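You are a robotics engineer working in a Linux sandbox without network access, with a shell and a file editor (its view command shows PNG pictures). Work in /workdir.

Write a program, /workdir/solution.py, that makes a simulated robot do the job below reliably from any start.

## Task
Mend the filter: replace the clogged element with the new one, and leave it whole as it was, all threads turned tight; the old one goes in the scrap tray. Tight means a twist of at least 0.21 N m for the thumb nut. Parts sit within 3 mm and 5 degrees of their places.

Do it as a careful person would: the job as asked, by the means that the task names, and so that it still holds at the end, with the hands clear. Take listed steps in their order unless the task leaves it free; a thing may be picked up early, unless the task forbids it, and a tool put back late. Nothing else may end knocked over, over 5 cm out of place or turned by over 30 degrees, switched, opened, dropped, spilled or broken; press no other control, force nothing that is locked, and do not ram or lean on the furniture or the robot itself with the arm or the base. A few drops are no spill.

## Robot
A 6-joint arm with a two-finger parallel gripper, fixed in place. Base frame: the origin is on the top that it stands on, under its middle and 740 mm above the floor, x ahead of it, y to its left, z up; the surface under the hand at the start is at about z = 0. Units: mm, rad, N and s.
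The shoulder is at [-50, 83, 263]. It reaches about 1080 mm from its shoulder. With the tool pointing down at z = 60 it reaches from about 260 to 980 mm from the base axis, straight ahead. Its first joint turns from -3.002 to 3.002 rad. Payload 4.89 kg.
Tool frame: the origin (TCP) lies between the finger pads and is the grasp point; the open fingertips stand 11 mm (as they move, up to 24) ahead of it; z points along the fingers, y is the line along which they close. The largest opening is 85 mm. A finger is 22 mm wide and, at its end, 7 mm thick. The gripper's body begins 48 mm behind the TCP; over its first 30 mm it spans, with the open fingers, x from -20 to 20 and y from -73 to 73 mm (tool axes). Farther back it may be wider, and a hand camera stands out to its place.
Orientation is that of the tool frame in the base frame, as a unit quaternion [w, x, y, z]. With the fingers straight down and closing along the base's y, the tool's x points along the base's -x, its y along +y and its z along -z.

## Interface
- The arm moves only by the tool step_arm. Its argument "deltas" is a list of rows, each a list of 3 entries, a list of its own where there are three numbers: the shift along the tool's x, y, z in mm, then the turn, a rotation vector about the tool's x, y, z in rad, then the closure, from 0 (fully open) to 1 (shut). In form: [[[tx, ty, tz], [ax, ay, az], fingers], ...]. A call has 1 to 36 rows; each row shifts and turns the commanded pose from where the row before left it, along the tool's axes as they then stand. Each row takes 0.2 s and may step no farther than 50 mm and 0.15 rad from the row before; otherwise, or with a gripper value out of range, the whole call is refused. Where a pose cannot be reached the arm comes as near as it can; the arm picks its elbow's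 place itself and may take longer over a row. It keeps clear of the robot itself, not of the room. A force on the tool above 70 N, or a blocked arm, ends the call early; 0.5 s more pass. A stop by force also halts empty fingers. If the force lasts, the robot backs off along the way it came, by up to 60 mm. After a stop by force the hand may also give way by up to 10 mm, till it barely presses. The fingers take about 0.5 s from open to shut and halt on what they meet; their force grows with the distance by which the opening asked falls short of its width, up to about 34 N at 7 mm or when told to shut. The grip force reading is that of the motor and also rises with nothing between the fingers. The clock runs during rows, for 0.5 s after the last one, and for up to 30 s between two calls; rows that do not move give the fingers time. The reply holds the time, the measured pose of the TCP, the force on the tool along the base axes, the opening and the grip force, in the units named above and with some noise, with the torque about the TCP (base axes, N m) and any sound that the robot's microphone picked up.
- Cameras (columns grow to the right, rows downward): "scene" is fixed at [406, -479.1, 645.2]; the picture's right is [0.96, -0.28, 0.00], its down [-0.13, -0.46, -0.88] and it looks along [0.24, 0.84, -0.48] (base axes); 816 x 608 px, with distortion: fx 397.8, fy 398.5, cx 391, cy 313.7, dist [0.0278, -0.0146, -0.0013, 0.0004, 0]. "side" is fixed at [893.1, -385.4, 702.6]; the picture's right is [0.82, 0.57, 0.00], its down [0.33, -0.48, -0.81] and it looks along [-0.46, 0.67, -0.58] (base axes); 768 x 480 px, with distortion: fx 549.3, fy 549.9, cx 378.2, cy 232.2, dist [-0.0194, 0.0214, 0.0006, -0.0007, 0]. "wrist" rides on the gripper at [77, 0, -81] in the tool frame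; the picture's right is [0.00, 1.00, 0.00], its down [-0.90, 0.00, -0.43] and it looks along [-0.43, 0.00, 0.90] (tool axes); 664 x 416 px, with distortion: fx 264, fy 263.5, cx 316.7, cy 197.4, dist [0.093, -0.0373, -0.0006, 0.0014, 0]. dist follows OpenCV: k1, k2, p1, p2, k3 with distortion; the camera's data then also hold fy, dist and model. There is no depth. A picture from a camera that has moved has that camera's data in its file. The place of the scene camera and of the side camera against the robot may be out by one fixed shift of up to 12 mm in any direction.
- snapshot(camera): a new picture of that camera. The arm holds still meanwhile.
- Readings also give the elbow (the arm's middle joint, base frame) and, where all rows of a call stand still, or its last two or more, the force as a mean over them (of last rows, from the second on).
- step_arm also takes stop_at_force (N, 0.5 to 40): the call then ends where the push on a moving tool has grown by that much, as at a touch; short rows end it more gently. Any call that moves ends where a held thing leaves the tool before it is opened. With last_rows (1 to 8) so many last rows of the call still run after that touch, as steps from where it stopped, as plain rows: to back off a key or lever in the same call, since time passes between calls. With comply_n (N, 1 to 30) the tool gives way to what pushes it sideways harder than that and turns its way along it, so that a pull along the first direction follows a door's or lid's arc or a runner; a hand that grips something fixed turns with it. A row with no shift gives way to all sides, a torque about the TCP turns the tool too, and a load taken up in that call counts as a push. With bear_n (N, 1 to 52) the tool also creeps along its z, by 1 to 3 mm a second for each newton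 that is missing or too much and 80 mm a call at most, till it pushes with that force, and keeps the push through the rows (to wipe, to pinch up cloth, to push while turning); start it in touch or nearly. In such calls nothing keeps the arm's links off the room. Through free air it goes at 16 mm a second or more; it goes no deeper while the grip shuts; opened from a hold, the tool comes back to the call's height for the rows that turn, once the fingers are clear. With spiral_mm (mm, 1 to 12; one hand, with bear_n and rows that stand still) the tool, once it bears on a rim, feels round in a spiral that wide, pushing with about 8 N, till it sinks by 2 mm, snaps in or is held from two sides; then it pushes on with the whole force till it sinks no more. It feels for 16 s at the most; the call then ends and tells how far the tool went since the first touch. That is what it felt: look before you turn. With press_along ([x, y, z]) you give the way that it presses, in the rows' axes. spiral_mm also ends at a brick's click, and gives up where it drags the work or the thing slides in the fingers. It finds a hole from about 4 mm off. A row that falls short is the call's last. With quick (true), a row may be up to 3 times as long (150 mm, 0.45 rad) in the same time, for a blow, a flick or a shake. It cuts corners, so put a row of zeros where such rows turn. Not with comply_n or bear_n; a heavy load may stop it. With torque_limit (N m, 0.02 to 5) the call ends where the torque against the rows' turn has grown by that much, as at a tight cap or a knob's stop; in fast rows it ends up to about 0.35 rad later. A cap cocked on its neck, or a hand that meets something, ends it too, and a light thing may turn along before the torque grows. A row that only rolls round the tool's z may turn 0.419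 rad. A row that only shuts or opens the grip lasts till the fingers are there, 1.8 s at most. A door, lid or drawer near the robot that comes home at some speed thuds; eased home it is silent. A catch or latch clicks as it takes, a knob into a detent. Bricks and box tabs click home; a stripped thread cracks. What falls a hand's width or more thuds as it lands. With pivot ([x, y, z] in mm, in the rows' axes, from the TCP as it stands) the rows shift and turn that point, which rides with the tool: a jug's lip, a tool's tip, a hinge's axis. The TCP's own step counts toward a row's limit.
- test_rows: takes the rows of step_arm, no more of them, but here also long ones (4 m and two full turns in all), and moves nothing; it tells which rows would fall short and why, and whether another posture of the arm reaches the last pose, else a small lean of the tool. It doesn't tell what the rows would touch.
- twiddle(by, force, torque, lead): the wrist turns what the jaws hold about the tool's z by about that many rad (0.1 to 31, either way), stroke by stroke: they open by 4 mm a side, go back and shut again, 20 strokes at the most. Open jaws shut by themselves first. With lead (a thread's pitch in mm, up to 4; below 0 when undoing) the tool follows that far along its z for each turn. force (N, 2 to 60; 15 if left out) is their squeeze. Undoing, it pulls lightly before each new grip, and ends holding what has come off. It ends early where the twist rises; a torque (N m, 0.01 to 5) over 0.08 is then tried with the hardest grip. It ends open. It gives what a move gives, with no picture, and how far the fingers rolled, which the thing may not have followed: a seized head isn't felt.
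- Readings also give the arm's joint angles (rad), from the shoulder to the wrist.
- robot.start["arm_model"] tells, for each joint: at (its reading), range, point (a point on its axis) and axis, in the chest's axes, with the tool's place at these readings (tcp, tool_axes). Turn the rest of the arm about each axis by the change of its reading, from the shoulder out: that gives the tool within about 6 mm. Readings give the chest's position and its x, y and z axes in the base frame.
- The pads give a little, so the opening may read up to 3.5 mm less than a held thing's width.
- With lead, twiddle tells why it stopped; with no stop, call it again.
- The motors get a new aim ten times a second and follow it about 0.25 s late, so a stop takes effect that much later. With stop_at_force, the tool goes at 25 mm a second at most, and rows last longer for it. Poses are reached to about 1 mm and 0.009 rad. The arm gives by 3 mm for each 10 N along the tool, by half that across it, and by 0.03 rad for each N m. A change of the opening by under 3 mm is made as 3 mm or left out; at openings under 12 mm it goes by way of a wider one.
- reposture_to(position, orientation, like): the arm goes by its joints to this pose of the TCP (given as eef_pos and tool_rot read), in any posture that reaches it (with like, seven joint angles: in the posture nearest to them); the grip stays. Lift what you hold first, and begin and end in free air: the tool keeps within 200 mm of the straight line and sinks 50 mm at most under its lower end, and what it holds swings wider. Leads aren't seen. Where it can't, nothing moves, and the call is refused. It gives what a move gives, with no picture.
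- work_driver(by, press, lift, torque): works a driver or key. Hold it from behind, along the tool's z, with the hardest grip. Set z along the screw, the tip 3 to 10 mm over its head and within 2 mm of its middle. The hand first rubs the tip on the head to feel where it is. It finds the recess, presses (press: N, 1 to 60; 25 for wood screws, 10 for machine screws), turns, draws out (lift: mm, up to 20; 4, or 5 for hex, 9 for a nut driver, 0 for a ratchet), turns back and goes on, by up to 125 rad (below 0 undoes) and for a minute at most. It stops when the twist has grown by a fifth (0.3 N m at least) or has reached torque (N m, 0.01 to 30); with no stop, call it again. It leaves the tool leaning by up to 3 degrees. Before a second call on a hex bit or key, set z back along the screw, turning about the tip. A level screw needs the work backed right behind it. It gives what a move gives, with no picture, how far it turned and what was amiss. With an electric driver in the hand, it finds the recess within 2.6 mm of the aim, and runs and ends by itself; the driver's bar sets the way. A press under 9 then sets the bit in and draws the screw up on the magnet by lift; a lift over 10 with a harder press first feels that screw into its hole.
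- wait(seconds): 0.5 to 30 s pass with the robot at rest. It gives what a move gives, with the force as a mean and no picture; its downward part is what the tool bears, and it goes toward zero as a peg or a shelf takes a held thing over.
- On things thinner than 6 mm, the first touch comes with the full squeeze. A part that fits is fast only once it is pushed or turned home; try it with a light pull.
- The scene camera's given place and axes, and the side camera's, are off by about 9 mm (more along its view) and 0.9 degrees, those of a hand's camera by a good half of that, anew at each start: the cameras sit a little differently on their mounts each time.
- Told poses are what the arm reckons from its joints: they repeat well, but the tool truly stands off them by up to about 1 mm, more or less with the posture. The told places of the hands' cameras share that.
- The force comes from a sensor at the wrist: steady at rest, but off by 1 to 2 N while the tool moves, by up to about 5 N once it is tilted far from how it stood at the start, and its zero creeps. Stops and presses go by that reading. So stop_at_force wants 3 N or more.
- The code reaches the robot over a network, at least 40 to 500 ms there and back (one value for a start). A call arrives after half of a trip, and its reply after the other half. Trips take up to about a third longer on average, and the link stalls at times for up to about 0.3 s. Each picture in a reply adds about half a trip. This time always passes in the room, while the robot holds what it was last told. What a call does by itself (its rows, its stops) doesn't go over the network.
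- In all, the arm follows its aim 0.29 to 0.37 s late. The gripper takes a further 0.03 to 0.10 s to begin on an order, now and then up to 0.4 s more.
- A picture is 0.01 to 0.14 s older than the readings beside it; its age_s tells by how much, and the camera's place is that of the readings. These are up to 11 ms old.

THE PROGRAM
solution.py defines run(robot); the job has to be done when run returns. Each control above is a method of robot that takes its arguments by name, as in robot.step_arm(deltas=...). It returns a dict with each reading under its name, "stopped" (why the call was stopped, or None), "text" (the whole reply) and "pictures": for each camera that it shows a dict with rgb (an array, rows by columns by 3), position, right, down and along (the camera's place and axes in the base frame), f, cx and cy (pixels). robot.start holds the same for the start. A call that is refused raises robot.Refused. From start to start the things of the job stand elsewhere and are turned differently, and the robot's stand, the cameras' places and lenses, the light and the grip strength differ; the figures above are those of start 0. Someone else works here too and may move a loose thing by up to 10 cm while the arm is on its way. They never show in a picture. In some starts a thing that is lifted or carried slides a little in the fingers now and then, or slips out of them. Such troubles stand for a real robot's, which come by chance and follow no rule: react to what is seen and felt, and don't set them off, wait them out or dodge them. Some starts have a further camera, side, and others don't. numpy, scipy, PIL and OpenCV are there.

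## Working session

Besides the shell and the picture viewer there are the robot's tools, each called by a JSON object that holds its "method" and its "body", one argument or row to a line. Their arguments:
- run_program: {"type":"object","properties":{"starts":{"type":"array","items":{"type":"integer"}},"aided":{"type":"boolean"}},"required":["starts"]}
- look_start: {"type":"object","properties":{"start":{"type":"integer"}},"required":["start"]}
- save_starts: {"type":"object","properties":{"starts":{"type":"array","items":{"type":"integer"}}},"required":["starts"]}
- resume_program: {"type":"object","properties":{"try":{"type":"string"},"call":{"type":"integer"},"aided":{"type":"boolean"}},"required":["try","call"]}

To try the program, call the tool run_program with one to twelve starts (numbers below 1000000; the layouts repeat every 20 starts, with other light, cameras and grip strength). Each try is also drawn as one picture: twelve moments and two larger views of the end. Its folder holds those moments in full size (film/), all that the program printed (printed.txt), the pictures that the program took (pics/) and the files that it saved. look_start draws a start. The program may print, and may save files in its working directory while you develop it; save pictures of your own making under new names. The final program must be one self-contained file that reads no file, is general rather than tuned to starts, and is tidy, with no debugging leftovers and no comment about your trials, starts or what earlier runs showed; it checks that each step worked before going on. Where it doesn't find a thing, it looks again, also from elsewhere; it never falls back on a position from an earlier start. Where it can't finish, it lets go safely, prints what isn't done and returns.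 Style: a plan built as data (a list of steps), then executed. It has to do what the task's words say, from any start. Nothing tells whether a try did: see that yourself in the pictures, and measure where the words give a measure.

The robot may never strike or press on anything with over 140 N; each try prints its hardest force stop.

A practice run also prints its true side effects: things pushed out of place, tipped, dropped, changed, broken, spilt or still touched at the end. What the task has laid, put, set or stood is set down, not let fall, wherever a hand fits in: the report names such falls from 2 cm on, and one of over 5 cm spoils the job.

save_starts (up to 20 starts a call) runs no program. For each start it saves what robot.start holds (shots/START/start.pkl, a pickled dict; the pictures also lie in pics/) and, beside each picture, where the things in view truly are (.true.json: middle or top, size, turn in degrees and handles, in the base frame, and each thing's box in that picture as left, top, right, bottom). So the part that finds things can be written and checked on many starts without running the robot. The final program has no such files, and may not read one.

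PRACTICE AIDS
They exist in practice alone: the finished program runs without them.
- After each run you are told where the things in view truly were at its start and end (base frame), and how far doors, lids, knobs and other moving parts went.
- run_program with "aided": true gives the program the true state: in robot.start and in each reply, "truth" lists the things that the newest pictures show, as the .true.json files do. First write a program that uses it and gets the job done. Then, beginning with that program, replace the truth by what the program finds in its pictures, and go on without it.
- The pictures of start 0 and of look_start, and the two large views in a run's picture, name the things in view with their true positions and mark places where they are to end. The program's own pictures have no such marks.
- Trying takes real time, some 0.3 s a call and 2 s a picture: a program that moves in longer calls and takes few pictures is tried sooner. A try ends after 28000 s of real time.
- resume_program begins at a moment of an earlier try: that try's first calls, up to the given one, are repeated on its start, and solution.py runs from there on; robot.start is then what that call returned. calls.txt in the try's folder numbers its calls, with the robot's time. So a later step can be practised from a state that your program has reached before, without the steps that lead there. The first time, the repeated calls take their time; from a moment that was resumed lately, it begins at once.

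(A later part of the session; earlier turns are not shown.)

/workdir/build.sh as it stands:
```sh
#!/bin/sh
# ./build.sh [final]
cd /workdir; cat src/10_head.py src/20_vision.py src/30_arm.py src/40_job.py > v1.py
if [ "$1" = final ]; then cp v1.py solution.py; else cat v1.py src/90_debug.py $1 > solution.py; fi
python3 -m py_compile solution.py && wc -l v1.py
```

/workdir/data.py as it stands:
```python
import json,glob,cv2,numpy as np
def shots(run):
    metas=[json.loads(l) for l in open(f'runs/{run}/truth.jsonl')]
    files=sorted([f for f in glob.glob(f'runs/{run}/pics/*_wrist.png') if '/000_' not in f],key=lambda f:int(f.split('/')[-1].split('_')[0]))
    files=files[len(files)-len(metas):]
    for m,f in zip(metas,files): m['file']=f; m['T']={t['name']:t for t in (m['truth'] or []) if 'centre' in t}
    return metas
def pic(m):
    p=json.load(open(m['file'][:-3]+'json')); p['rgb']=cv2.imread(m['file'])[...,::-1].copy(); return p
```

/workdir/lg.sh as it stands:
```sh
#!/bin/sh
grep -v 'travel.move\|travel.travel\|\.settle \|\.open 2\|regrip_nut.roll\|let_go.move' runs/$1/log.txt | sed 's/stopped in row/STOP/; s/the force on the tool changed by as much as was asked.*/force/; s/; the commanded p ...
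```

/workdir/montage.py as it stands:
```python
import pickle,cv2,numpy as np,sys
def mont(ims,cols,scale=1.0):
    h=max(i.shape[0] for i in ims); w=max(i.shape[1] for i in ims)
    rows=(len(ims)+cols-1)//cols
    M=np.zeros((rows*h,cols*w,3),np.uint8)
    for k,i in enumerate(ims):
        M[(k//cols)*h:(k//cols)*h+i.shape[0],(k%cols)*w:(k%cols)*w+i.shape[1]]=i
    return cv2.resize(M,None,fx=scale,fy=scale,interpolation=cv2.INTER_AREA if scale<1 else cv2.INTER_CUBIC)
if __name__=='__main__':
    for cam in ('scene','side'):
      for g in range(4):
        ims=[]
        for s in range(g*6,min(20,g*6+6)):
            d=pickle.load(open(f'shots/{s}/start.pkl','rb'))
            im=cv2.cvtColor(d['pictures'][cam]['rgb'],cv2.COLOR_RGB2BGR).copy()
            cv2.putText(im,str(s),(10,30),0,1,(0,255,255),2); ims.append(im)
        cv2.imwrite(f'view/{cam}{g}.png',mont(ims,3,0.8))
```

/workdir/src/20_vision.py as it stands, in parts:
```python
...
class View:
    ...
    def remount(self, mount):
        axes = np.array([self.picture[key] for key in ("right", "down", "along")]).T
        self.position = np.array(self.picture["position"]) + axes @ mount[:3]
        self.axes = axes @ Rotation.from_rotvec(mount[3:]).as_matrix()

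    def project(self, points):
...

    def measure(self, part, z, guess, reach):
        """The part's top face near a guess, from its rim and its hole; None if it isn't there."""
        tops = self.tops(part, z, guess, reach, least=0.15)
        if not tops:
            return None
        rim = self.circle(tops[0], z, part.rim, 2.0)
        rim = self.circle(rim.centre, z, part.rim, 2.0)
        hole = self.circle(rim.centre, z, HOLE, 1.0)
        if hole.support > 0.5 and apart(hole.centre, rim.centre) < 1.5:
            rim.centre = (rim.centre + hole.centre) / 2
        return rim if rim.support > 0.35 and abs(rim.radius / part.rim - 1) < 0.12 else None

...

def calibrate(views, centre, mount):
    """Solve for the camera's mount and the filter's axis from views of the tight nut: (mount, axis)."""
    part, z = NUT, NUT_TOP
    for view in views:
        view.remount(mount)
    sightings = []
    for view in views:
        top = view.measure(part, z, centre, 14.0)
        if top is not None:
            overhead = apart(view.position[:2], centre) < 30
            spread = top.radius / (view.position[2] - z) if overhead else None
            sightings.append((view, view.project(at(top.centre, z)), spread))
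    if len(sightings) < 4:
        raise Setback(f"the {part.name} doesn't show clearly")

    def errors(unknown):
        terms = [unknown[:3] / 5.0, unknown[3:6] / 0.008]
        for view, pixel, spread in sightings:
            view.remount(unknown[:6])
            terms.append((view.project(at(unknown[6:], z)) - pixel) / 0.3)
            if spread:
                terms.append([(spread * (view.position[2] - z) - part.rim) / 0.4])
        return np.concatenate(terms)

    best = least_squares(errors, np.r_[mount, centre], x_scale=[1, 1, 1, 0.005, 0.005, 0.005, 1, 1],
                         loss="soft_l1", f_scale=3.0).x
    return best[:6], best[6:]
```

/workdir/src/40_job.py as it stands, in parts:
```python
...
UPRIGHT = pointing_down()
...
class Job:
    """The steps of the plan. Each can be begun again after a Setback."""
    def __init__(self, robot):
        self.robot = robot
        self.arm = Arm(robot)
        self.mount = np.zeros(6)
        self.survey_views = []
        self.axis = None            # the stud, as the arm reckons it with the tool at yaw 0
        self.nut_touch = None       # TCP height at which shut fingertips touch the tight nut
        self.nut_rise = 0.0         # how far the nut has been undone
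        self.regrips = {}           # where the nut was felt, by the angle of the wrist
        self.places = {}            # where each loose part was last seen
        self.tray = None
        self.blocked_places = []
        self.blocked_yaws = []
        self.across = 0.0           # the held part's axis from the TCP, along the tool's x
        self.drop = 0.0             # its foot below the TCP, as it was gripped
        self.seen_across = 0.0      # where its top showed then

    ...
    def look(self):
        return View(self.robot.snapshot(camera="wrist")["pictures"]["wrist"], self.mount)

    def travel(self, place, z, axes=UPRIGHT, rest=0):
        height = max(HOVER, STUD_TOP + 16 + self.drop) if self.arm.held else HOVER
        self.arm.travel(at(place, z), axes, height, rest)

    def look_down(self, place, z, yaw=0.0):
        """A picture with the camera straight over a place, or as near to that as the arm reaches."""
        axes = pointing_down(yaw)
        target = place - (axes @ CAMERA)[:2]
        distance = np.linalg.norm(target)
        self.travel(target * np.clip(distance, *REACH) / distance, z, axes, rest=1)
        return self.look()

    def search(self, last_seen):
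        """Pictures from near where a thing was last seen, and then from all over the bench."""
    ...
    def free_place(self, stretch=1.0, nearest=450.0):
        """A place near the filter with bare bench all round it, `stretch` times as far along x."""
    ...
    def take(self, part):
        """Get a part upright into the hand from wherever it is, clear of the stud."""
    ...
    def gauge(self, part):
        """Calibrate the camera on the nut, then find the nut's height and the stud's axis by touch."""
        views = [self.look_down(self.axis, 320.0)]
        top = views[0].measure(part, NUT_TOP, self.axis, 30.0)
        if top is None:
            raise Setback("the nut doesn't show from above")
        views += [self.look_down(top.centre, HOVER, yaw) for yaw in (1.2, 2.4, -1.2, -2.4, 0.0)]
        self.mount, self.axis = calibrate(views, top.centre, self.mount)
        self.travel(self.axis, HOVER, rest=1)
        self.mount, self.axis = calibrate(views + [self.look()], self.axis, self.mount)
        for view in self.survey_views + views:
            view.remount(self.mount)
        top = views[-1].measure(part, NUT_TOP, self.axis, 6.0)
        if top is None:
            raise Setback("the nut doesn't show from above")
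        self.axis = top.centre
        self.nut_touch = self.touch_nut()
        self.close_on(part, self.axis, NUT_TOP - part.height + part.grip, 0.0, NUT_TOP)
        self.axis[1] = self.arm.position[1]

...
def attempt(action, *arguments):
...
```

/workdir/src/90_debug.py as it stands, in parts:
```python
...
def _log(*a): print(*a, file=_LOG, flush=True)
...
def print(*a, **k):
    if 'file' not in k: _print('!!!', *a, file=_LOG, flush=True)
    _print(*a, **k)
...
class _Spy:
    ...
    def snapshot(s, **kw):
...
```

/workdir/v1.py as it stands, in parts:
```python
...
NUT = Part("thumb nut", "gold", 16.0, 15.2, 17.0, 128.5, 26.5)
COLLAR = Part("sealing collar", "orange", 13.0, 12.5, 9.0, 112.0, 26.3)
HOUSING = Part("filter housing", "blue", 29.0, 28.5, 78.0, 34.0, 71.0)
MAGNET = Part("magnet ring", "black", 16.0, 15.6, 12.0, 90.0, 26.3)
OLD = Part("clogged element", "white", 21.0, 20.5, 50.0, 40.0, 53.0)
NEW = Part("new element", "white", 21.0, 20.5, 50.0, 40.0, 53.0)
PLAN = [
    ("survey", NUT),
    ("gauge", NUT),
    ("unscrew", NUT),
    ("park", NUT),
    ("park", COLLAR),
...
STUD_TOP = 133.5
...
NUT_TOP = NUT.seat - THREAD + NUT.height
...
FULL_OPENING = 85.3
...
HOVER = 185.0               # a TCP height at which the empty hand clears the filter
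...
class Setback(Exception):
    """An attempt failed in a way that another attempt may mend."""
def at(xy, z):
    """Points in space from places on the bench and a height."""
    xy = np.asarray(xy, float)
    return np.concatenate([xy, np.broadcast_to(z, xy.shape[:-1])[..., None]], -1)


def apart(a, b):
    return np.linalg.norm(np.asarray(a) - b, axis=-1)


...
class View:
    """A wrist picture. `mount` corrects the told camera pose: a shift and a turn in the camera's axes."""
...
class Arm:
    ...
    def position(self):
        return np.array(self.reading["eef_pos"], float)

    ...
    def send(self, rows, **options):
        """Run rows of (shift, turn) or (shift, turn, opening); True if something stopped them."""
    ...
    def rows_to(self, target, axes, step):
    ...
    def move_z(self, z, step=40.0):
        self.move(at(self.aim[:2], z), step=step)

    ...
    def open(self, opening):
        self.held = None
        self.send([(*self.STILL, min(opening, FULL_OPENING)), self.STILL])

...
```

View /workdir/view/a.png

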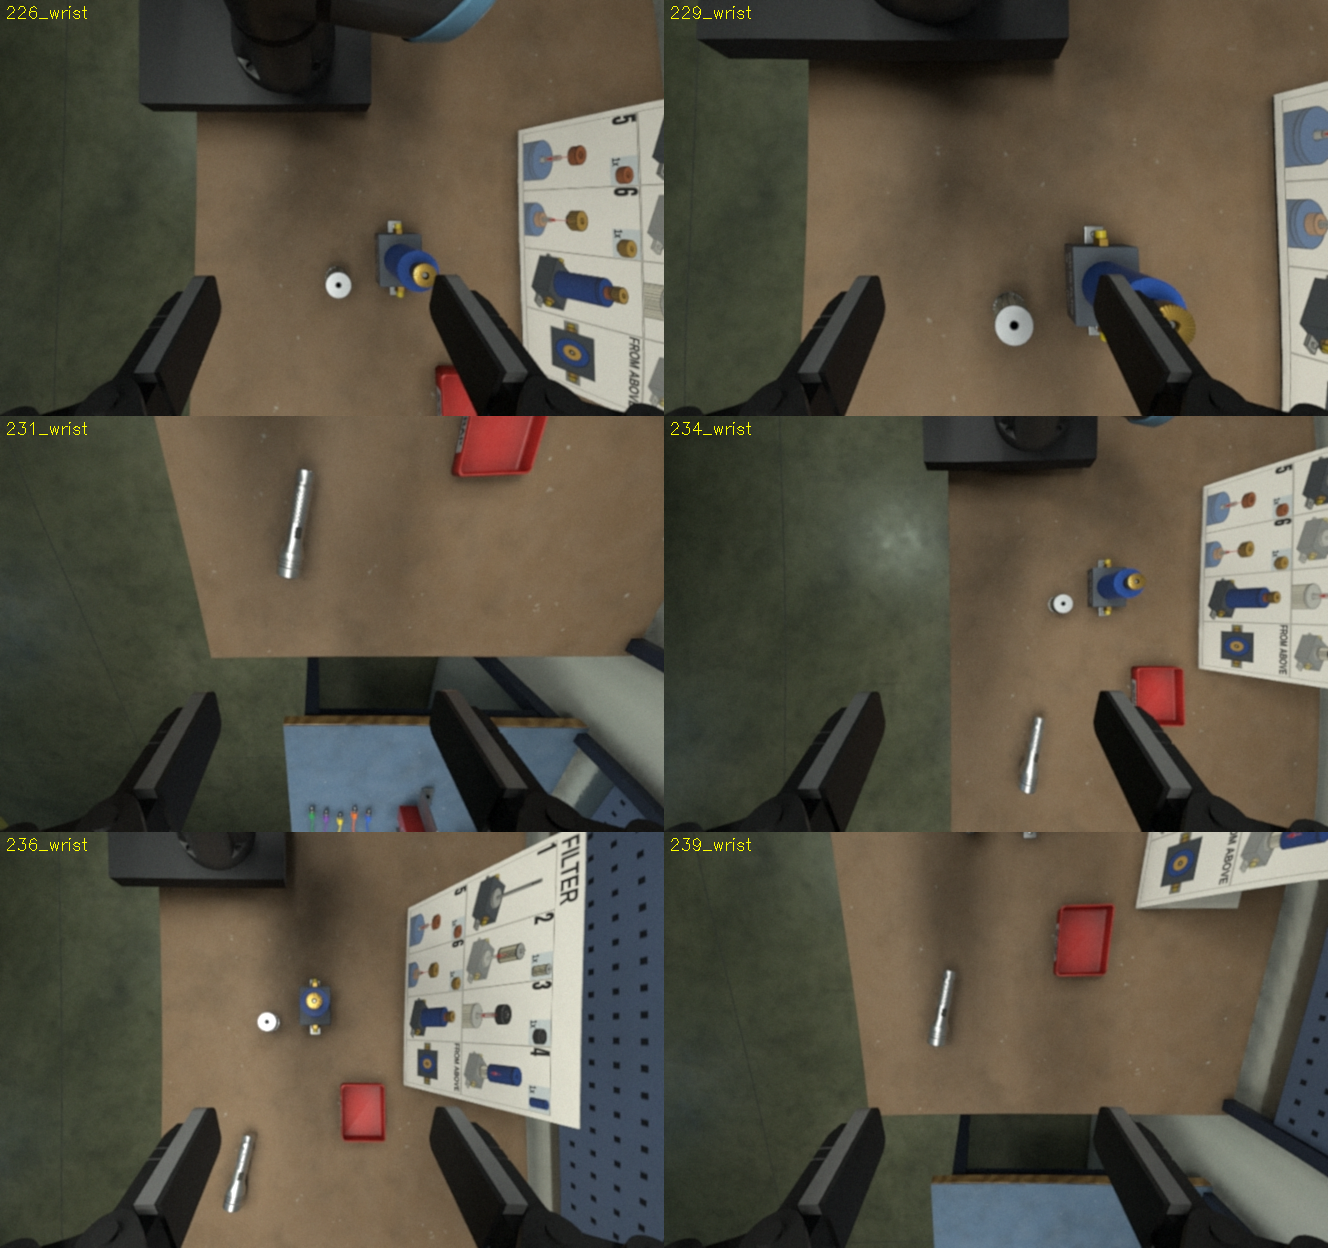

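```bash
cd /workdir
python3 - <<'E'
p='src/20_vision.py'; s=open(p).read()
old=s[s.index("def calibrate("):]
new='''def calibrate(views, centre, mount):
    """Solve for the camera's mount and the filter's axis from views of the tight nut: (mount, axis, views used)."""
    sightings = []
    for view in views:
        view.remount(mount)
        top = view.measure(NUT, NUT_TOP, centre, 25.0, tolerance=0.2)
        if top is not None:
            overhead = apart(view.position[:2], centre) < 30
            spread = top.radius / (view.position[2] - NUT_TOP) if overhead else None
            sightings.append((view, view.project(at(top.centre, NUT_TOP)), spread))

    def errors(unknown):
        terms = [unknown[:3] / 5.0, unknown[3:6] / 0.008]
        for view, pixel, spread in sightings:
            view.remount(unknown[:6])
            terms.append((view.project(at(unknown[6:], NUT_TOP)) - pixel) / 0.3)
            if spread:
                terms.append([(spread * (view.position[2] - NUT_TOP) - NUT.rim) / 0.4])
        return np.concatenate(terms)

    best = least_squares(errors, np.r_[mount, centre], x_scale=[1, 1, 1, 0.005, 0.005, 0.005, 1, 1],
                         loss="soft_l1", f_scale=3.0).x
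    return best[:6], best[6:], len(sightings)

'''
s=s.replace(old,new)
s=s.replace("def measure(self, part, z, guess, reach):","def measure(self, part, z, guess, reach, tolerance=0.12):").replace("abs(rim.radius / part.rim - 1) < 0.12 else","abs(rim.radius / part.rim - 1) < tolerance else")
open(p,'w').write(s)
p='src/40_job.py'; s=open(p).read()
old=s[s.index("        views = [self.look_down(self.axis, 320.0)]"):s.index("        self.axis = top.centre\n")]
new='''        views = []
        for z, yaw in [(320.0, 0.0)] + [(HOVER, yaw) for yaw in (0.0, 1.2, 2.4, -1.2, -2.4, 0.0)]:
            views.append(self.look_down(self.axis, z, yaw))
            self.mount, self.axis, _ = calibrate(views, self.axis, self.mount)
        self.travel(self.axis, HOVER, rest=1)
        self.mount, self.axis, used = calibrate(views + [self.look()], self.axis, self.mount)
        for view in self.survey_views + views:
            view.remount(self.mount)
        top = views[-1].measure(part, NUT_TOP, self.axis, 6.0)
        if top is None or used < 6:
            raise Setback("the nut doesn't show clearly")
'''
s=s.replace(old,new)
open(p,'w').write(s)
E
cat > src/x_drop.py <<'E'
def run(robot0):
    robot=_Spy(robot0); job=Job(robot); arm=job.arm
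    rng=np.random.default_rng(int(abs(robot.start['eef_pos'][0])*10))
    for step,part in PLAN[:3]: attempt(getattr(job,step),part)
    def truth(name):
        o=robot0.snapshot(camera='scene'); robot.n+=1
        return {t['name']:t for t in o['truth'] if 'centre' in t}.get(name)
    final={}
    for part in (NUT,COLLAR,HOUSING,MAGNET,OLD,NEW):
        try:
            job.take(part)
        except (Setback,Trouble) as e:
            print('cannot take',part.name,e); continue
        goal=job.axis if part is NEW else job.tray if part is OLD else job.free_place()
        h=STUD_TOP+16+job.drop; arm.move_z(h,25)
        p0=arm.aim.copy(); f=rng.uniform(0.3,1.0)
        rows=arm.rows_to(at(p0[:2]+(goal-p0[:2])*f,h),UPRIGHT,25.0); arm.held=None
        rows=rows+[(*rows[-1],2*part.radius+10),rows[-1]]
        arm.send(rows); arm.opening=FULL_OPENING
        pd=p0[:2]+(goal-p0[:2])*f
        ts=[]
        for k in range(2):
            robot0.wait(seconds=2+4*k); robot.n+=1; ts.append(truth(part.name))
        print('DROP',part.name,'from axis',(pd-job.axis).round(),'at',pd.round(),'->',[(t['centre'],t['tilt']) if t else None for t in ts],'dist',apart(ts[-1]['centre'][:2],pd).round() if ts[-1] else None)
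        if ts[-1]: final[part]=ts[-1]; job.places[part]=np.array(ts[-1]['centre'][:2])
    _log('ALL DROPPED',robot.n)
    arm.open(FULL_OPENING)
    for v in job.search(None): pass
    for part,t in final.items():
        t=truth(part.name)
        if t is None or t['centre'][2]<0: continue
        place=np.array(t['centre'][:2])
        for shift,z in ((110,HOVER+30),(0,HOVER)):
            try: job.look_down(place-(shift,0),z)
            except Setback as e: print(e)
E
./build.sh src/x_drop.py
```

```text
984 v1.py
```

{"method": "run_program", "body": {
  "starts": [11,1,2,3,5,7,8,9],
  "aided": true
}}

```text
start 11: the program ran to its end; ended at 364 s after 237 calls; force stops 0; side effects: none; picture: runs/017_start11/film.png
truly, at the start (base frame, mm): new element middle [821.0, 113.0, 25.0], turned -61.0 degrees; filter housing middle [500.0, 90.0, 73.0], turned 0.0 degrees; sealing collar middle [500.0, 90.0, 116.0], turned 0.0 degrees; thumb nut middle [500.0, 90.0, 129.0], turned 0.0 degrees; scrap tray top [626.0, 109.0, 4.0], turned 92.0 degrees; leaflet middle [440.0, 361.0, 133.0], turned 17.0 degrees
truly, at the end (base frame, mm): new element middle [645.0, 111.0, 35.0], turned -69.0 degrees; filter housing middle [500.0, 89.0, 73.0], turned 0.0 degrees; sealing collar middle [543.0, 31.0, 5.0], turned 0.0 degrees; thumb nut middle [504.0, -54.0, 9.0], turned -151.0 degrees; scrap tray top [627.0, 109.0, 4.0], turned 93.0 degrees; scrap tray middle [627.0, 109.0, 15.0], turned -87.0 degrees; torch middle [880.0, -85.0, 22.0], turned -13.0 degrees
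DROP thumb nut from axis [   0. -132.] at [500. -42.] -> [([504.0, -54.0, 9.0], 0), ([504.0, -54.0, 9.0], 0)] dist 13.0
DROP sealing collar from axis [ 45. -62.] at [545.  29.] -> [([543.0, 31.0, 5.0], 0), ([543.0, 31.0, 5.0], 0)] dist 3.0
cannot take filter housing the filter housing slipped out of the fingers
cannot take magnet ring the arm was stopped on its way
cannot take clogged element the arm was stopped on its way
DROP new element from axis [116.   8.] at [616.  99.] -> [([645.0, 111.0, 35.0], 55), ([645.0, 111.0, 35.0], 55)] dist 32.0

start 1: the program ran to its end; ended at 357 s after 206 calls; force stops 0; side effects: filter old was dropped, not set down; picture: runs/017_start1/film.png
truly, at the start (base frame, mm): new element middle [600.0, 37.0, 25.0], turned -11.0 degrees; filter housing middle [500.0, 140.0, 73.0], turned 0.0 degrees; sealing collar middle [500.0, 140.0, 116.0], turned 0.0 degrees; thumb nut middle [500.0, 140.0, 129.0], turned 0.0 degrees; scrap tray top [724.0, 180.0, 4.0], turned 7.0 degrees; leaflet middle [569.0, 410.0, 133.0], turned -15.0 degrees
truly, at the end (base frame, mm): new element middle [587.0, -101.0, 21.0], turned 36.0 degrees; magnet ring middle [454.0, -21.0, 6.0], turned 0.0 degrees; filter housing middle [388.0, 231.0, 39.0], turned 0.0 degrees; sealing collar middle [475.0, 236.0, 5.0], turned 2.0 degrees; thumb nut middle [500.0, 51.0, 9.0], turned 162.0 degrees; clogged element middle [600.0, 155.0, 25.0], turned 0.0 degrees; scrap tray top [724.0, 180.0, 4.0], turned 7.0 degrees; torch middle [880.0, -35.0, 22.0], turned -13.0 degrees; scrap tray middle [724.0, 180.0, 15.0], turned -173.0 degrees
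DROP thumb nut from axis [  0. -86.] at [500.  54.] -> [([500.0, 51.0, 9.0], 0), ([500.0, 51.0, 9.0], 0)] dist 3.0
DROP sealing collar from axis [-26.  49.] at [474. 188.] -> [([475.0, 236.0, 5.0], 180), ([475.0, 236.0, 5.0], 180)] dist 48.0
DROP filter housing from axis [-104.   86.] at [396. 226.] -> [([388.0, 231.0, 39.0], 0), ([388.0, 231.0, 39.0], 0)] dist 9.0
DROP magnet ring from axis [ -42. -152.] at [457. -12.] -> [([454.0, -21.0, 6.0], 0), ([454.0, -21.0, 6.0], 0)] dist 9.0
DROP clogged element from axis [97. 13.] at [596. 153.] -> [([600.0, 155.0, 25.0], 0), ([600.0, 155.0, 25.0], 0)] dist 4.0
DROP new element from axis [ 53. -55.] at [553.  85.] -> [([587.0, -101.0, 21.0], 90), ([587.0, -101.0, 21.0], 90)] dist 189.0

start 2: the program ran to its end; ended at 328 s after 195 calls; force stops 0; side effects: filter nut on the floor; filter old was dropped, not set down; picture: runs/017_start2/film.png
truly, at the start (base frame, mm): new element middle [723.0, 134.0, 25.0], turned -2.0 degrees; filter housing middle [500.0, 140.0, 73.0], turned 0.0 degrees; sealing collar middle [500.0, 140.0, 116.0], turned 0.0 degrees; thumb nut middle [500.0, 140.0, 129.0], turned 0.0 degrees; scrap tray top [663.0, 33.0, 4.0], turned 176.0 degrees
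truly, at the end (base frame, mm): new element middle [696.0, 38.0, 25.0], turned -164.0 degrees; magnet ring middle [389.0, 206.0, 6.0], turned -18.0 degrees; filter housing middle [615.0, 179.0, 39.0], turned 0.0 degrees; sealing collar middle [430.0, 243.0, 5.0], turned 89.0 degrees; thumb nut middle [-208.0, -420.0, -731.0], turned -172.0 degrees; clogged element middle [347.0, 104.0, 21.0], turned 87.0 degrees; scrap tray top [663.0, 36.0, 4.0], turned 175.0 degrees; scrap tray middle [663.0, 36.0, 15.0], turned -5.0 degrees; torch middle [880.0, -35.0, 22.0], turned -13.0 degrees
DROP thumb nut from axis [   0. -111.] at [500.  29.] -> [([493.0, 34.0, 16.0], 90), ([493.0, 34.0, 16.0], 90)] dist 9.0
DROP sealing collar from axis [-46.  46.] at [454. 187.] -> [([441.0, 193.0, 13.0], 90), ([441.0, 193.0, 13.0], 90)] dist 14.0
DROP filter housing from axis [104.  35.] at [604. 175.] -> [([615.0, 179.0, 39.0], 0), ([615.0, 179.0, 39.0], 0)] dist 12.0
DROP magnet ring from axis [-44.  40.] at [456. 180.] -> [([389.0, 206.0, 6.0], 180), ([389.0, 206.0, 6.0], 180)] dist 72.0
DROP clogged element from axis [ 79. -52.] at [580.  88.] -> [([347.0, 104.0, 21.0], 90), ([347.0, 104.0, 21.0], 90)] dist 233.0
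DROP new element from axis [117.  -3.] at [618. 137.] -> [([696.0, 38.0, 25.0], 90), ([696.0, 38.0, 25.0], 90)] dist 126.0

start 3: the program ran to its end; ended at 333 s after 208 calls; force stops 0; side effects: filter old was dropped, not set down; picture: runs/017_start3/film.png
truly, at the start (base frame, mm): new element middle [598.0, 45.0, 25.0], turned -87.0 degrees; filter housing middle [500.0, 140.0, 73.0], turned 0.0 degrees; sealing collar middle [500.0, 140.0, 116.0], turned 0.0 degrees; thumb nut middle [500.0, 140.0, 129.0], turned 0.0 degrees; scrap tray top [674.0, 183.0, 4.0], turned -40.0 degrees
truly, at the end (base frame, mm): new element middle [547.0, 24.0, 25.0], turned 84.0 degrees; magnet ring middle [460.0, 0.0, 6.0], turned 0.0 degrees; filter housing middle [536.0, 244.0, 39.0], turned 0.0 degrees; sealing collar middle [397.0, 230.0, 5.0], turned 93.0 degrees; thumb nut middle [501.0, 39.0, 9.0], turned 162.0 degrees; clogged element middle [863.0, 10.0, 21.0], turned -90.0 degrees; scrap tray top [680.0, 188.0, 4.0], turned -37.0 degrees; scrap tray middle [680.0, 188.0, 15.0], turned 143.0 degrees; torch middle [880.0, -35.0, 22.0], turned -13.0 degrees; leaflet middle [556.0, 428.0, 133.0], turned 6.0 degrees
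DROP thumb nut from axis [ -0. -91.] at [500.  49.] -> [([501.0, 39.0, 9.0], 0), ([501.0, 39.0, 9.0], 0)] dist 11.0
DROP sealing collar from axis [-47.  37.] at [453. 177.] -> [([397.0, 230.0, 5.0], 180), ([397.0, 230.0, 5.0], 180)] dist 77.0
DROP filter housing from axis [36. 99.] at [536. 239.] -> [([536.0, 244.0, 39.0], 0), ([536.0, 244.0, 39.0], 0)] dist 5.0
DROP magnet ring from axis [ -37. -142.] at [463.  -1.] -> [([460.0, 0.0, 6.0], 0), ([460.0, 0.0, 6.0], 0)] dist 3.0
DROP clogged element from axis [51. 15.] at [551. 155.] -> [([863.0, 10.0, 21.0], 90), ([863.0, 10.0, 21.0], 90)] dist 344.0
DROP new element from axis [ 45. -43.] at [545.  97.] -> [([547.0, 24.0, 25.0], 180), ([547.0, 24.0, 25.0], 180)] dist 73.0

start 5: the program ran to its end; ended at 361 s after 205 calls; force stops 0; side effects: filter old was dropped, not set down; picture: runs/017_start5/film.png
truly, at the start (base frame, mm): new element middle [749.0, 74.0, 25.0], turned 84.0 degrees; filter housing middle [550.0, 140.0, 73.0], turned 0.0 degrees; sealing collar middle [550.0, 140.0, 116.0], turned 0.0 degrees; thumb nut middle [550.0, 140.0, 129.0], turned 0.0 degrees; scrap tray top [800.0, 250.0, 4.0], turned 180.0 degrees
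truly, at the end (base frame, mm): new element middle [632.0, 162.0, 21.0], turned 7.0 degrees; magnet ring middle [475.0, 175.0, 6.0], turned 0.0 degrees; filter housing middle [602.0, 70.0, 39.0], turned -1.0 degrees; sealing collar middle [497.0, 41.0, 5.0], turned -1.0 degrees; thumb nut middle [546.0, 87.0, 9.0], turned -178.0 degrees; clogged element middle [809.0, 267.0, 25.0], turned 66.0 degrees; scrap tray top [803.0, 253.0, 4.0], turned -179.0 degrees; scrap tray middle [803.0, 253.0, 15.0], turned 1.0 degrees; leaflet middle [485.0, 408.0, 133.0], turned 16.0 degrees; torch middle [930.0, -35.0, 22.0], turned -13.0 degrees
DROP thumb nut from axis [ -1. -46.] at [549.  94.] -> [([546.0, 87.0, 9.0], 0), ([546.0, 87.0, 9.0], 0)] dist 8.0
DROP sealing collar from axis [-50. -67.] at [499.  73.] -> [([497.0, 41.0, 5.0], 0), ([497.0, 41.0, 5.0], 0)] dist 32.0
DROP filter housing from axis [ 50. -68.] at [600.  72.] -> [([601.0, 71.0, 39.0], 0), ([601.0, 71.0, 39.0], 0)] dist 2.0
DROP magnet ring from axis [-69.  32.] at [481. 172.] -> [([475.0, 175.0, 6.0], 0), ([475.0, 175.0, 6.0], 0)] dist 6.0
DROP clogged element from axis [229.  93.] at [778. 233.] -> [([770.0, 235.0, 25.0], 90), ([770.0, 235.0, 25.0], 90)] dist 8.0
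DROP new element from axis [ 43. -14.] at [592. 125.] -> [([632.0, 162.0, 21.0], 90), ([632.0, 162.0, 21.0], 90)] dist 54.0

start 7: the program ran to its end; ended at 398 s after 204 calls; force stops 0; side effects: filter old was dropped, not set down; picture: runs/017_start7/film.png
truly, at the start (base frame, mm): new element middle [693.0, 278.0, 25.0], turned 68.0 degrees; filter housing middle [550.0, 240.0, 73.0], turned 0.0 degrees; sealing collar middle [550.0, 240.0, 116.0], turned 0.0 degrees; thumb nut middle [550.0, 240.0, 129.0], turned 0.0 degrees; scrap tray top [800.0, 350.0, 4.0], turned 180.0 degrees; leaflet middle [424.0, 460.0, 133.0], turned -11.0 degrees
truly, at the end (base frame, mm): new element middle [663.0, 186.0, 21.0], turned -156.0 degrees; magnet ring middle [623.0, 190.0, 6.0], turned 0.0 degrees; filter housing middle [580.0, 95.0, 29.0], turned 41.0 degrees; sealing collar middle [449.0, 165.0, 5.0], turned 0.0 degrees; thumb nut middle [542.0, 174.0, 9.0], turned -141.0 degrees; clogged element middle [768.0, 327.0, 29.0], turned 0.0 degrees; scrap tray top [802.0, 351.0, 4.0], turned -180.0 degrees; scrap tray middle [802.0, 351.0, 15.0], turned 0.0 degrees; torch middle [930.0, 65.0, 22.0], turned -13.0 degrees; leaflet middle [424.0, 460.0, 133.0], turned -11.0 degrees
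DROP thumb nut from axis [ -0. -89.] at [551. 151.] -> [([542.0, 174.0, 9.0], 180), ([542.0, 174.0, 9.0], 180)] dist 25.0
DROP sealing collar from axis [-98. -73.] at [453. 167.] -> [([449.0, 165.0, 5.0], 0), ([449.0, 165.0, 5.0], 0)] dist 4.0
DROP filter housing from axis [ 40. -54.] at [591. 185.] -> [([580.0, 95.0, 29.0], 90), ([580.0, 95.0, 29.0], 90)] dist 91.0
DROP magnet ring from axis [ 71. -47.] at [622. 193.] -> [([623.0, 190.0, 6.0], 0), ([623.0, 190.0, 6.0], 0)] dist 3.0
DROP clogged element from axis [186.  76.] at [737. 315.] -> [([766.0, 326.0, 29.0], 0), ([766.0, 326.0, 29.0], 0)] dist 31.0
DROP new element from axis [40. 11.] at [591. 250.] -> [([663.0, 186.0, 21.0], 90), ([663.0, 186.0, 21.0], 90)] dist 97.0

start 8: the program ran to its end; ended at 357 s after 211 calls; force stops 0; side effects: filter old was dropped, not set down; picture: runs/017_start8/film.png
truly, at the start (base frame, mm): new element middle [705.0, 34.0, 25.0], turned -52.0 degrees; filter housing middle [550.0, 90.0, 73.0], turned 0.0 degrees; sealing collar middle [550.0, 90.0, 116.0], turned 0.0 degrees; thumb nut middle [550.0, 90.0, 129.0], turned 0.0 degrees; scrap tray top [770.0, 156.0, 4.0], turned 30.0 degrees; leaflet middle [577.0, 384.0, 133.0], turned -4.0 degrees
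truly, at the end (base frame, mm): new element middle [707.0, 1.0, 21.0], turned -166.0 degrees; magnet ring middle [515.0, 56.0, 40.0], turned 0.0 degrees; filter housing middle [278.0, -189.0, 29.0], turned -44.0 degrees; sealing collar middle [512.0, 166.0, 5.0], turned 1.0 degrees; thumb nut middle [555.0, -19.0, 9.0], turned 177.0 degrees; clogged element middle [747.0, 146.0, 29.0], turned 0.0 degrees; scrap tray top [770.0, 156.0, 4.0], turned 30.0 degrees; scrap tray middle [770.0, 156.0, 15.0], turned -150.0 degrees; torch middle [930.0, -85.0, 22.0], turned -13.0 degrees; leaflet middle [577.0, 384.0, 133.0], turned -4.0 degrees
DROP thumb nut from axis [ -0. -96.] at [550.  -6.] -> [([556.0, -19.0, 9.0], 0), ([556.0, -19.0, 9.0], 0)] dist 14.0
DROP sealing collar from axis [-35.  70.] at [515. 160.] -> [([512.0, 166.0, 5.0], 0), ([512.0, 166.0, 5.0], 0)] dist 7.0
DROP filter housing from axis [-30. -30.] at [520.  60.] -> [([278.0, -189.0, 29.0], 90), ([278.0, -189.0, 29.0], 90)] dist 347.0
DROP magnet ring from axis [-29. -29.] at [521.  61.] -> [([515.0, 56.0, 40.0], 0), ([515.0, 56.0, 40.0], 0)] dist 7.0
DROP clogged element from axis [194.  56.] at [744. 146.] -> [([747.0, 146.0, 29.0], 0), ([747.0, 146.0, 29.0], 0)] dist 3.0
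DROP new element from axis [ 42. -15.] at [593.  75.] -> [([707.0, 1.0, 21.0], 90), ([707.0, 1.0, 21.0], 90)] dist 136.0

start 9: the program ran to its end; ended at 361 s after 204 calls; force stops 0; side effects: filter old was dropped, not set down; picture: runs/017_start9/film.png
truly, at the start (base frame, mm): new element middle [821.0, 176.0, 25.0], turned -21.0 degrees; filter housing middle [500.0, 240.0, 73.0], turned 0.0 degrees; sealing collar middle [500.0, 240.0, 116.0], turned 0.0 degrees; thumb nut middle [500.0, 240.0, 129.0], turned 0.0 degrees; scrap tray top [616.0, 149.0, 4.0], turned 119.0 degrees
truly, at the end (base frame, mm): new element middle [621.0, 316.0, 25.0], turned 104.0 degrees; magnet ring middle [658.0, 306.0, 6.0], turned 0.0 degrees; filter housing middle [488.0, 46.0, 29.0], turned -31.0 degrees; sealing collar middle [610.0, 265.0, 5.0], turned 1.0 degrees; thumb nut middle [443.0, 131.0, 9.0], turned -165.0 degrees; clogged element middle [588.0, 134.0, 25.0], turned 36.0 degrees; scrap tray top [622.0, 130.0, 4.0], turned 125.0 degrees; scrap tray middle [622.0, 130.0, 15.0], turned -55.0 degrees; leaflet middle [461.0, 440.0, 133.0], turned 16.0 degrees; torch middle [880.0, 65.0, 22.0], turned -13.0 degrees
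DROP thumb nut from axis [ -59. -118.] at [441. 121.] -> [([443.0, 131.0, 9.0], 0), ([443.0, 131.0, 9.0], 0)] dist 10.0
DROP sealing collar from axis [51. 26.] at [551. 265.] -> [([610.0, 265.0, 5.0], 0), ([610.0, 265.0, 5.0], 0)] dist 59.0
DROP filter housing from axis [   0. -117.] at [500. 122.] -> [([488.0, 46.0, 29.0], 90), ([488.0, 46.0, 29.0], 90)] dist 77.0
DROP magnet ring from axis [152.  66.] at [651. 305.] -> [([657.0, 307.0, 6.0], 0), ([657.0, 307.0, 6.0], 0)] dist 6.0
DROP clogged element from axis [ 72. -58.] at [572. 181.] -> [([626.0, 173.0, 25.0], 90), ([626.0, 173.0, 25.0], 90)] dist 55.0
DROP new element from axis [119. -24.] at [619. 216.] -> [([621.0, 316.0, 25.0], 0), ([621.0, 316.0, 25.0], 0)] dist 100.0
```

```bash
cd /workdir; grep -B14 -A26 'cannot take filter housing' runs/017_start11/log.txt | cut -c1-330; ./lg.sh 017_start11 200 | sed -n '/===== gauge/,/===== unscrew/p' | tail -22
```

```text
!!! DROP sealing collar from axis [ 45. -62.] at [545.  29.] -> [([543.0, 31.0, 5.0], 0), ([543.0, 31.0, 5.0], 0)] dist 3.0
101 t 182.4 take.open 2  p [567.1, -2.8, 174.4] F [-0.83, 0.99, 0.07] T [-0.14, -0.12, 0.02] w 85.1 j6 -0.278 
102 t 183.3 take.sits_on_stud.travel.travel.move 1  p [567.0, -2.9, 184.7] F [-0.9, 0.4, -0.8] T [-0.06, -0.17, -0.02] w 85.1 j6 -0.278 
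103 t 184.9 take.sits_on_stud.travel.travel.move 4  p [499.3, 90.3, 184.7] F [-0.2, 0.4, -0.1] T [-0.05, -0.05, 0.01] w 85.1 j6 -0.105 
104 t 184.9 SNAP take.sits_on_stud.look 
       measure ['filter housing', 112.0, array([500.13,  90.3 ])] -> [499.77  89.76] r 28.43 sup 0.89
       sits_on_stud ['filter housing'] -> True
105 t 186.2 take.grasp.close_on.travel.travel.move 2  p [500.2, 89.9, 143.8] F [-0.7, 0.6, 0.3] T [-0.1, -0.12, 0.01] w 80.4 j6 -0.106 
106 t 188.5 take.grasp.close_on.feel 8 {'stop_at_force': 5.0} p [500.0, 90.0, 105.3] F [-0.5, 0.6, 0.3] T [-0.07, -0.08, 0.0] w 80.4 j6 -0.106 
107 t 191.1 take.grasp.close_on.grasp 7  p [499.9, 90.1, 105.2] F [-1.05, 0.84, 1.73] T [-0.14, -0.11, 0.01] w 58.0 j6 -0.101 
108 t 191.1 SNAP take.grasp.held_across.look ('HELD', array([ 0.1, -0.1, -0.2]), 'tilt', 0)
       measure ['filter housing', np.float64(112.0), array([499.9,  90.1])] -> [498.6   89.71] r 28.31 sup 0.66
       held_across ['filter housing'] -> 1.3016037098481092
109 t 194.2 take.feel 22 {'stop_at_force': 12.0} p [499.8, 89.9, 158.5] F [-0.4, 0.5, -0.4] T [-0.07, -0.06, 0.0] w 0.0 j6 -0.103 stopped in row 12: the held thing left the tool; the commanded pose is now the measured one
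!!! cannot take filter housing the filter housing slipped out of the fingers
110 t 195.9 take.open 2  p [499.8, 89.9, 158.3] F [-0.28, 0.56, -0.17] T [-0.1, -0.04, 0.0] w 85.1 j6 -0.103 
111 t 197.1 take.sits_on_stud.travel.travel.move 2  p [500.3, 89.9, 185.2] F [-0.5, 0.7, -0.3] T [-0.09, -0.08, -0.01] w 85.1 j6 -0.099 
112 t 197.1 SNAP take.sits_on_stud.look 
       measure ['magnet ring', 102.0, array([500.13,  90.3 ])] -> None
       sits_on_stud ['magnet ring'] -> False
113 t 198.8 take.locate.search.look_down.travel.travel.move 4  p [502.1, 90.6, 280.3] F [-0.4, 0.5, -0.1] T [-0.07, -0.07, -0.01] w 85.1 j6 -0.098 
114 t 198.8 SNAP take.locate.search.look_down.look 
       standing ['magnet ring'] -> []
       patches ['magnet ring', array([551.54,  94.83]), 330] -> [array([701.54, 280.83]), array([471.54, 116.83]), array([469.54,  64.83]), array([659.54, 414.83]), array([485.54, 310.83]), array([531.54, 312.83]), array([599.54, 352.83]), array([613.54, 400.83]), array([793.54, 106.83]), array([871.54, 414.83]), array([ 871.54,
115 t 201.7 take.locate.look_down.travel.travel.move 8  p [668.3, 281.4, 214.5] F [-0.9, 0.5, 0.3] T [-0.07, -0.14, 0.01] w 85.1 j6 0.232 
116 t 201.7 SNAP take.locate.look_down.look 
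117 t 203.4 take.locate.look_down.travel.travel.move 4  p [779.1, 280.7, 184.5] F [-1.0, 0.9, 0.1] T [-0.13, -0.16, 0.0] w 85.1 j6 0.199 
118 t 203.4 SNAP take.locate.look_down.look 
       fit_lying (array([693.54, 272.83]), np.float64(0.0), np.float64(0.0))
119 t 206.7 take.locate.look_down.travel.travel.move 11  p [438.8, 116.8, 214.7] F [-0.4, 0.6, 0.4] T [-0.08, -0.06, -0.03] w 85.1 j6 -0.044 
120 t 206.7 SNAP take.locate.look_down.look 
121 t 208.4 take.locate.look_down.travel.travel.move 4  p [549.2, 117.0, 185.0] F [-0.7, 0.6, 0.5] T [-0.1, -0.12, 0.01] w 85.1 j6 -0.033 
122 t 208.4 SNAP take.locate.look_down.look 
       fit_lying (array([468.81, 121.06]), np.float64(1.5653576872969721), np.float64(0.5620661973953247))
123 t 211.0 take.locate.search.look_down.travel.travel.move 8  p [407.9, 90.6, 399.8] F [-0.3, 0.6, -0.2] T [-0.07, -0.06, -0.01] w 85.1 j6 -0.126 
124 t 211.0 SNAP take.locate.search.look_down.look 
       standing ['magnet ring'] -> []
       patches ['magnet ring', array([457.25,  94.53]), 330] -> [array([365.25, 354.53]), array([385.25, 414.53]), array([429.25, 414.53]), array([493.25, 306.53]), array([471.25, 114.53]), array([471.25,  64.53]), array([697.25, 340.53]), array([661.25, 394.53]), array([529.25, 308.53]), array([601.25, 346.53]), array([297.25, 
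125 t 214.2 take.locate.look_down.travel.travel.move 10  p [332.3, 354.8, 214.5] F [-0.5, 0.0, 0.7] T [-0.03, -0.09, 0.0] w 85.1 j6 0.613 
126 t 214.2 SNAP take.locate.look_down.look 
127 t 215.9 take.locate.look_down.travel.travel.move 4  p [443.5, 354.4, 184.6] F [-0.9, 0.8, 0.2] T [-0.12, -0.14, -0.01] w 85.1 j6 0.487 
       measure ['thumb nut', 137.5, ([500.05,  89.89])] -> [500.05  89.78] r 14.86 sup 0.79
       measure ['thumb nut', 137.5, ([500.05,  89.89])] -> [499.94  89.94] r 15.40 sup 0.72
       measure ['thumb nut', 137.5, ([500.05,  89.89])] -> [500.03  89.8 ] r 15.15 sup 0.97
       measure ['thumb nut', 137.5, ([500.05,  89.89])] -> [500.15  89.8 ] r 14.90 sup 0.81
23 t 35.0 SNAP gauge.look 
       measure ['thumb nut', 137.5, ([500.07,  89.89])] -> [500.11  89.89] r 15.09 sup 1.00
       measure ['thumb nut', 137.5, ([500.07,  89.89])] -> [500.03  89.94] r 15.19 sup 0.91
       measure ['thumb nut', 137.5, ([500.07,  89.89])] -> [500.2   89.91] r 14.93 sup 0.78
       measure ['thumb nut', 137.5, ([500.07,  89.89])] -> [500.06  89.76] r 14.89 sup 0.79
       measure ['thumb nut', 137.5, ([500.07,  89.89])] -> [499.94  89.98] r 15.44 sup 0.72
       measure ['thumb nut', 137.5, ([500.07,  89.89])] -> [500.06  89.81] r 15.19 sup 0.98
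       measure ['thumb nut', 137.5, ([500.07,  89.89])] -> [500.12  89.83] r 14.95 sup 0.81
       measure ['thumb nut', 137.5, ([500.07,  89.89])] -> [500.47  89.53] r 15.35 sup 0.74
       measure ['thumb nut', 137.5, ([500.06,  89.87])] -> [500.13  89.82] r 14.86 sup 0.81
25 t 37.8 gauge.touch_nut.shut 1  p [501.2, 89.7, 184.5] F [0.18, 0.38, 0.23] Tz 0.0 w 0.0 j6 -0.105 
26 t 39.4 gauge.touch_nut.lower.feel 4 {'saf': 5.0} p [501.1, 89.5, 169.1] F [-0.1, 0.2, 0.5] Tz -0.01 w 0.0 j6 -0.105 
27 t 41.6 gauge.touch_nut.lower.feel 13 {'saf': 4.0} p [501.6, 89.5, 162.2] F [-0.7, 0.5, 1.0] Tz 0.0 w 0.0 j6 -0.105 STOP 8: force
28 t 42.6 gauge.touch_nut.move 1  p [500.8, 89.4, 185.1] F [-0.2, 0.5, -0.2] Tz -0.01 w 0.0 j6 -0.105 
       touch_nut [] -> 162.2
31 t 46.2 gauge.close_on.feel 5 {'saf': 5.0} p [499.9, 89.8, 147.0] F [-0.5, 0.3, 0.6] Tz 0.01 w 53.6 j6 -0.105 
32 t 48.5 gauge.close_on.grasp 7  p [500.0, 90.3, 147.2] F [-0.45, 0.66, 0.71] Tz -0.09 w 31.9 j6 -0.105 
===== unscrew ['thumb nut'] axis [500.13  90.3 ] mount [ 4.39 -0.04 14.73] [0.39 0.1  0.03]
```

```bash
cd /workdir && cat > t_show.py <<'E'
import cv2,numpy as np,sys
from data import *
from montage import mont
import v1
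P={p.name:p for p in (v1.NUT,v1.COLLAR,v1.HOUSING,v1.MAGNET,v1.OLD,v1.NEW)}
ims=[]
for s in (11,1,2,3,5,7,8,9):
    ms=shots(f'017_start{s}')
    for m in ms[-12:]:
        V=None
        for n,t in m['T'].items():
            if n in P and 20<t['tilt']<160 and t['centre'][2]>0:
                V=V or v1.View(pic(m),np.array(m['mount']))
                if v1.apart(V.position[:2],t['centre'][:2])<12 and V.position[2]<280 or (v1.apart(V.position[:2]+[110,0],t['centre'][:2])<12 and 280<V.position[2]<300):
                    u,v=V.project(np.array(t['centre']))
                    im=cv2.getRectSubPix(cv2.imread(m['file']),(140,140),(float(u),float(max(v,70)))); im=cv2.resize(im,None,fx=1.6,fy=1.6,interpolation=cv2.INTER_CUBIC); cv2.putText(im,f"{s}/{m['n']} {n[:9]} {t['tilt']}",(3,14),0,.5,(0,255,255),1); ims.append(im)
                    print(s,m['n'],t) if len(ims)<3 else 0
cv2.imwrite('view/a.png',mont(ims,6))
E
python3 t_show.py
```

```text
11 235 {'name': 'new element', 'centre': [645.0, 111.0, 35.0], 'size': [42.0, 42.0, 50.0], 'yaw': -69.0, 'tilt': 55, 'foot_top_z': [1.0, 69.0]}
11 237 {'name': 'new element', 'centre': [645.0, 111.0, 35.0], 'size': [42.0, 42.0, 50.0], 'yaw': -69.0, 'tilt': 55, 'foot_top_z': [1.0, 69.0]}
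```

View /workdir/view/a.png

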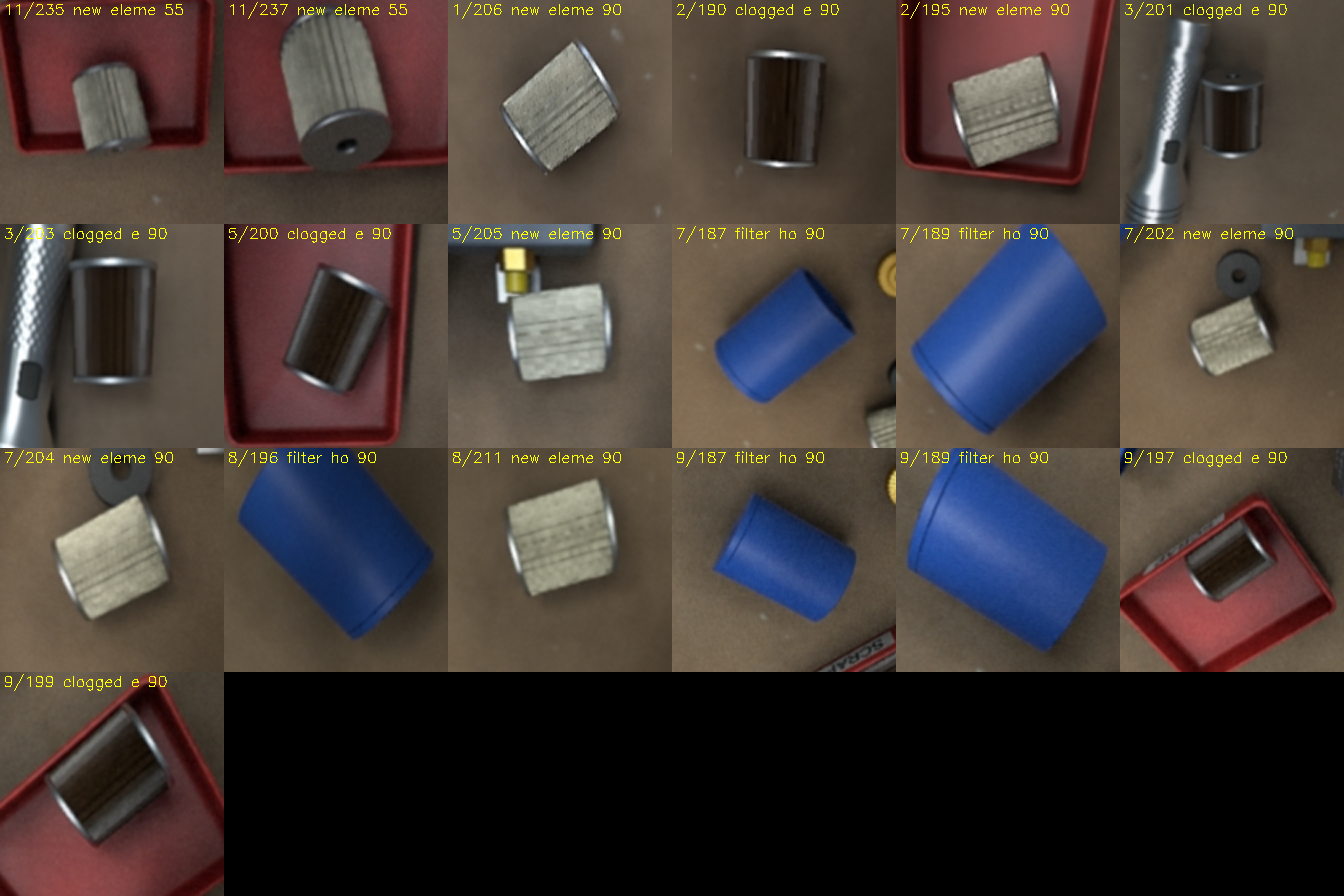

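```bash
cd /workdir && cat > t_pleat.py <<'E'
import cv2,numpy as np,glob
from data import *
import v1
def tint(rgb):
    logs = np.log(cv2.GaussianBlur(rgb, (0, 0), 0.8) + 6)
    t = np.dstack([logs[..., 0] - logs[..., 1], logs[..., 2] - logs[..., 1], logs[..., 1]])
    middle = t[:240, 150:510].reshape(-1, 3)
    brown = middle[(middle[:, 0] - middle[:, 1] > 0.15) & (middle[:, 0] < 0.5)]
    return t-np.median(brown,0)
out={'clogged element':[],'new element':[]}
for r in sorted(glob.glob('runs/01[2357]_*')):
    r=r[5:]
    try: ms=shots(r)
    except Exception as e: continue
    for m in ms:
        if m['held'] in out and 'grasp' in m['who'] and m['held'] in m['T']:
            V=v1.View(pic(m),np.array(m['mount'])); c=np.array(m['T'][m['held']]['centre'])
            d=V.position[:2]-c[:2]; a=np.arctan2(d[1],d[0])+np.linspace(-.5,.5,9)
            pts=np.array([[[c[0]+20*np.cos(x),c[1]+20*np.sin(x),c[2]+z] for x in a] for z in (-10,-5,0,5,10,15)])
            T=cv2.remap(tint(V.rgb),V.project(pts).astype(np.float32),None,cv2.INTER_LINEAR).reshape(-1,3)
            out[m['held']].append(np.median(T,0))
for k,v in out.items():
    v=np.array(v); print(k,len(v)); print(' min',v.min(0).round(2),'med',np.median(v,0).round(2),'max',v.max(0).round(2))
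E
python3 t_pleat.py
```

```text
clogged element 15
 min [ 0.02 -0.12 -1.85] med [ 0.09 -0.   -1.72] max [ 0.17  0.09 -1.45]
new element 17
 min [-0.18  0.01 -0.52] med [-0.1   0.03 -0.24] max [-0.07  0.13  0.12]
```

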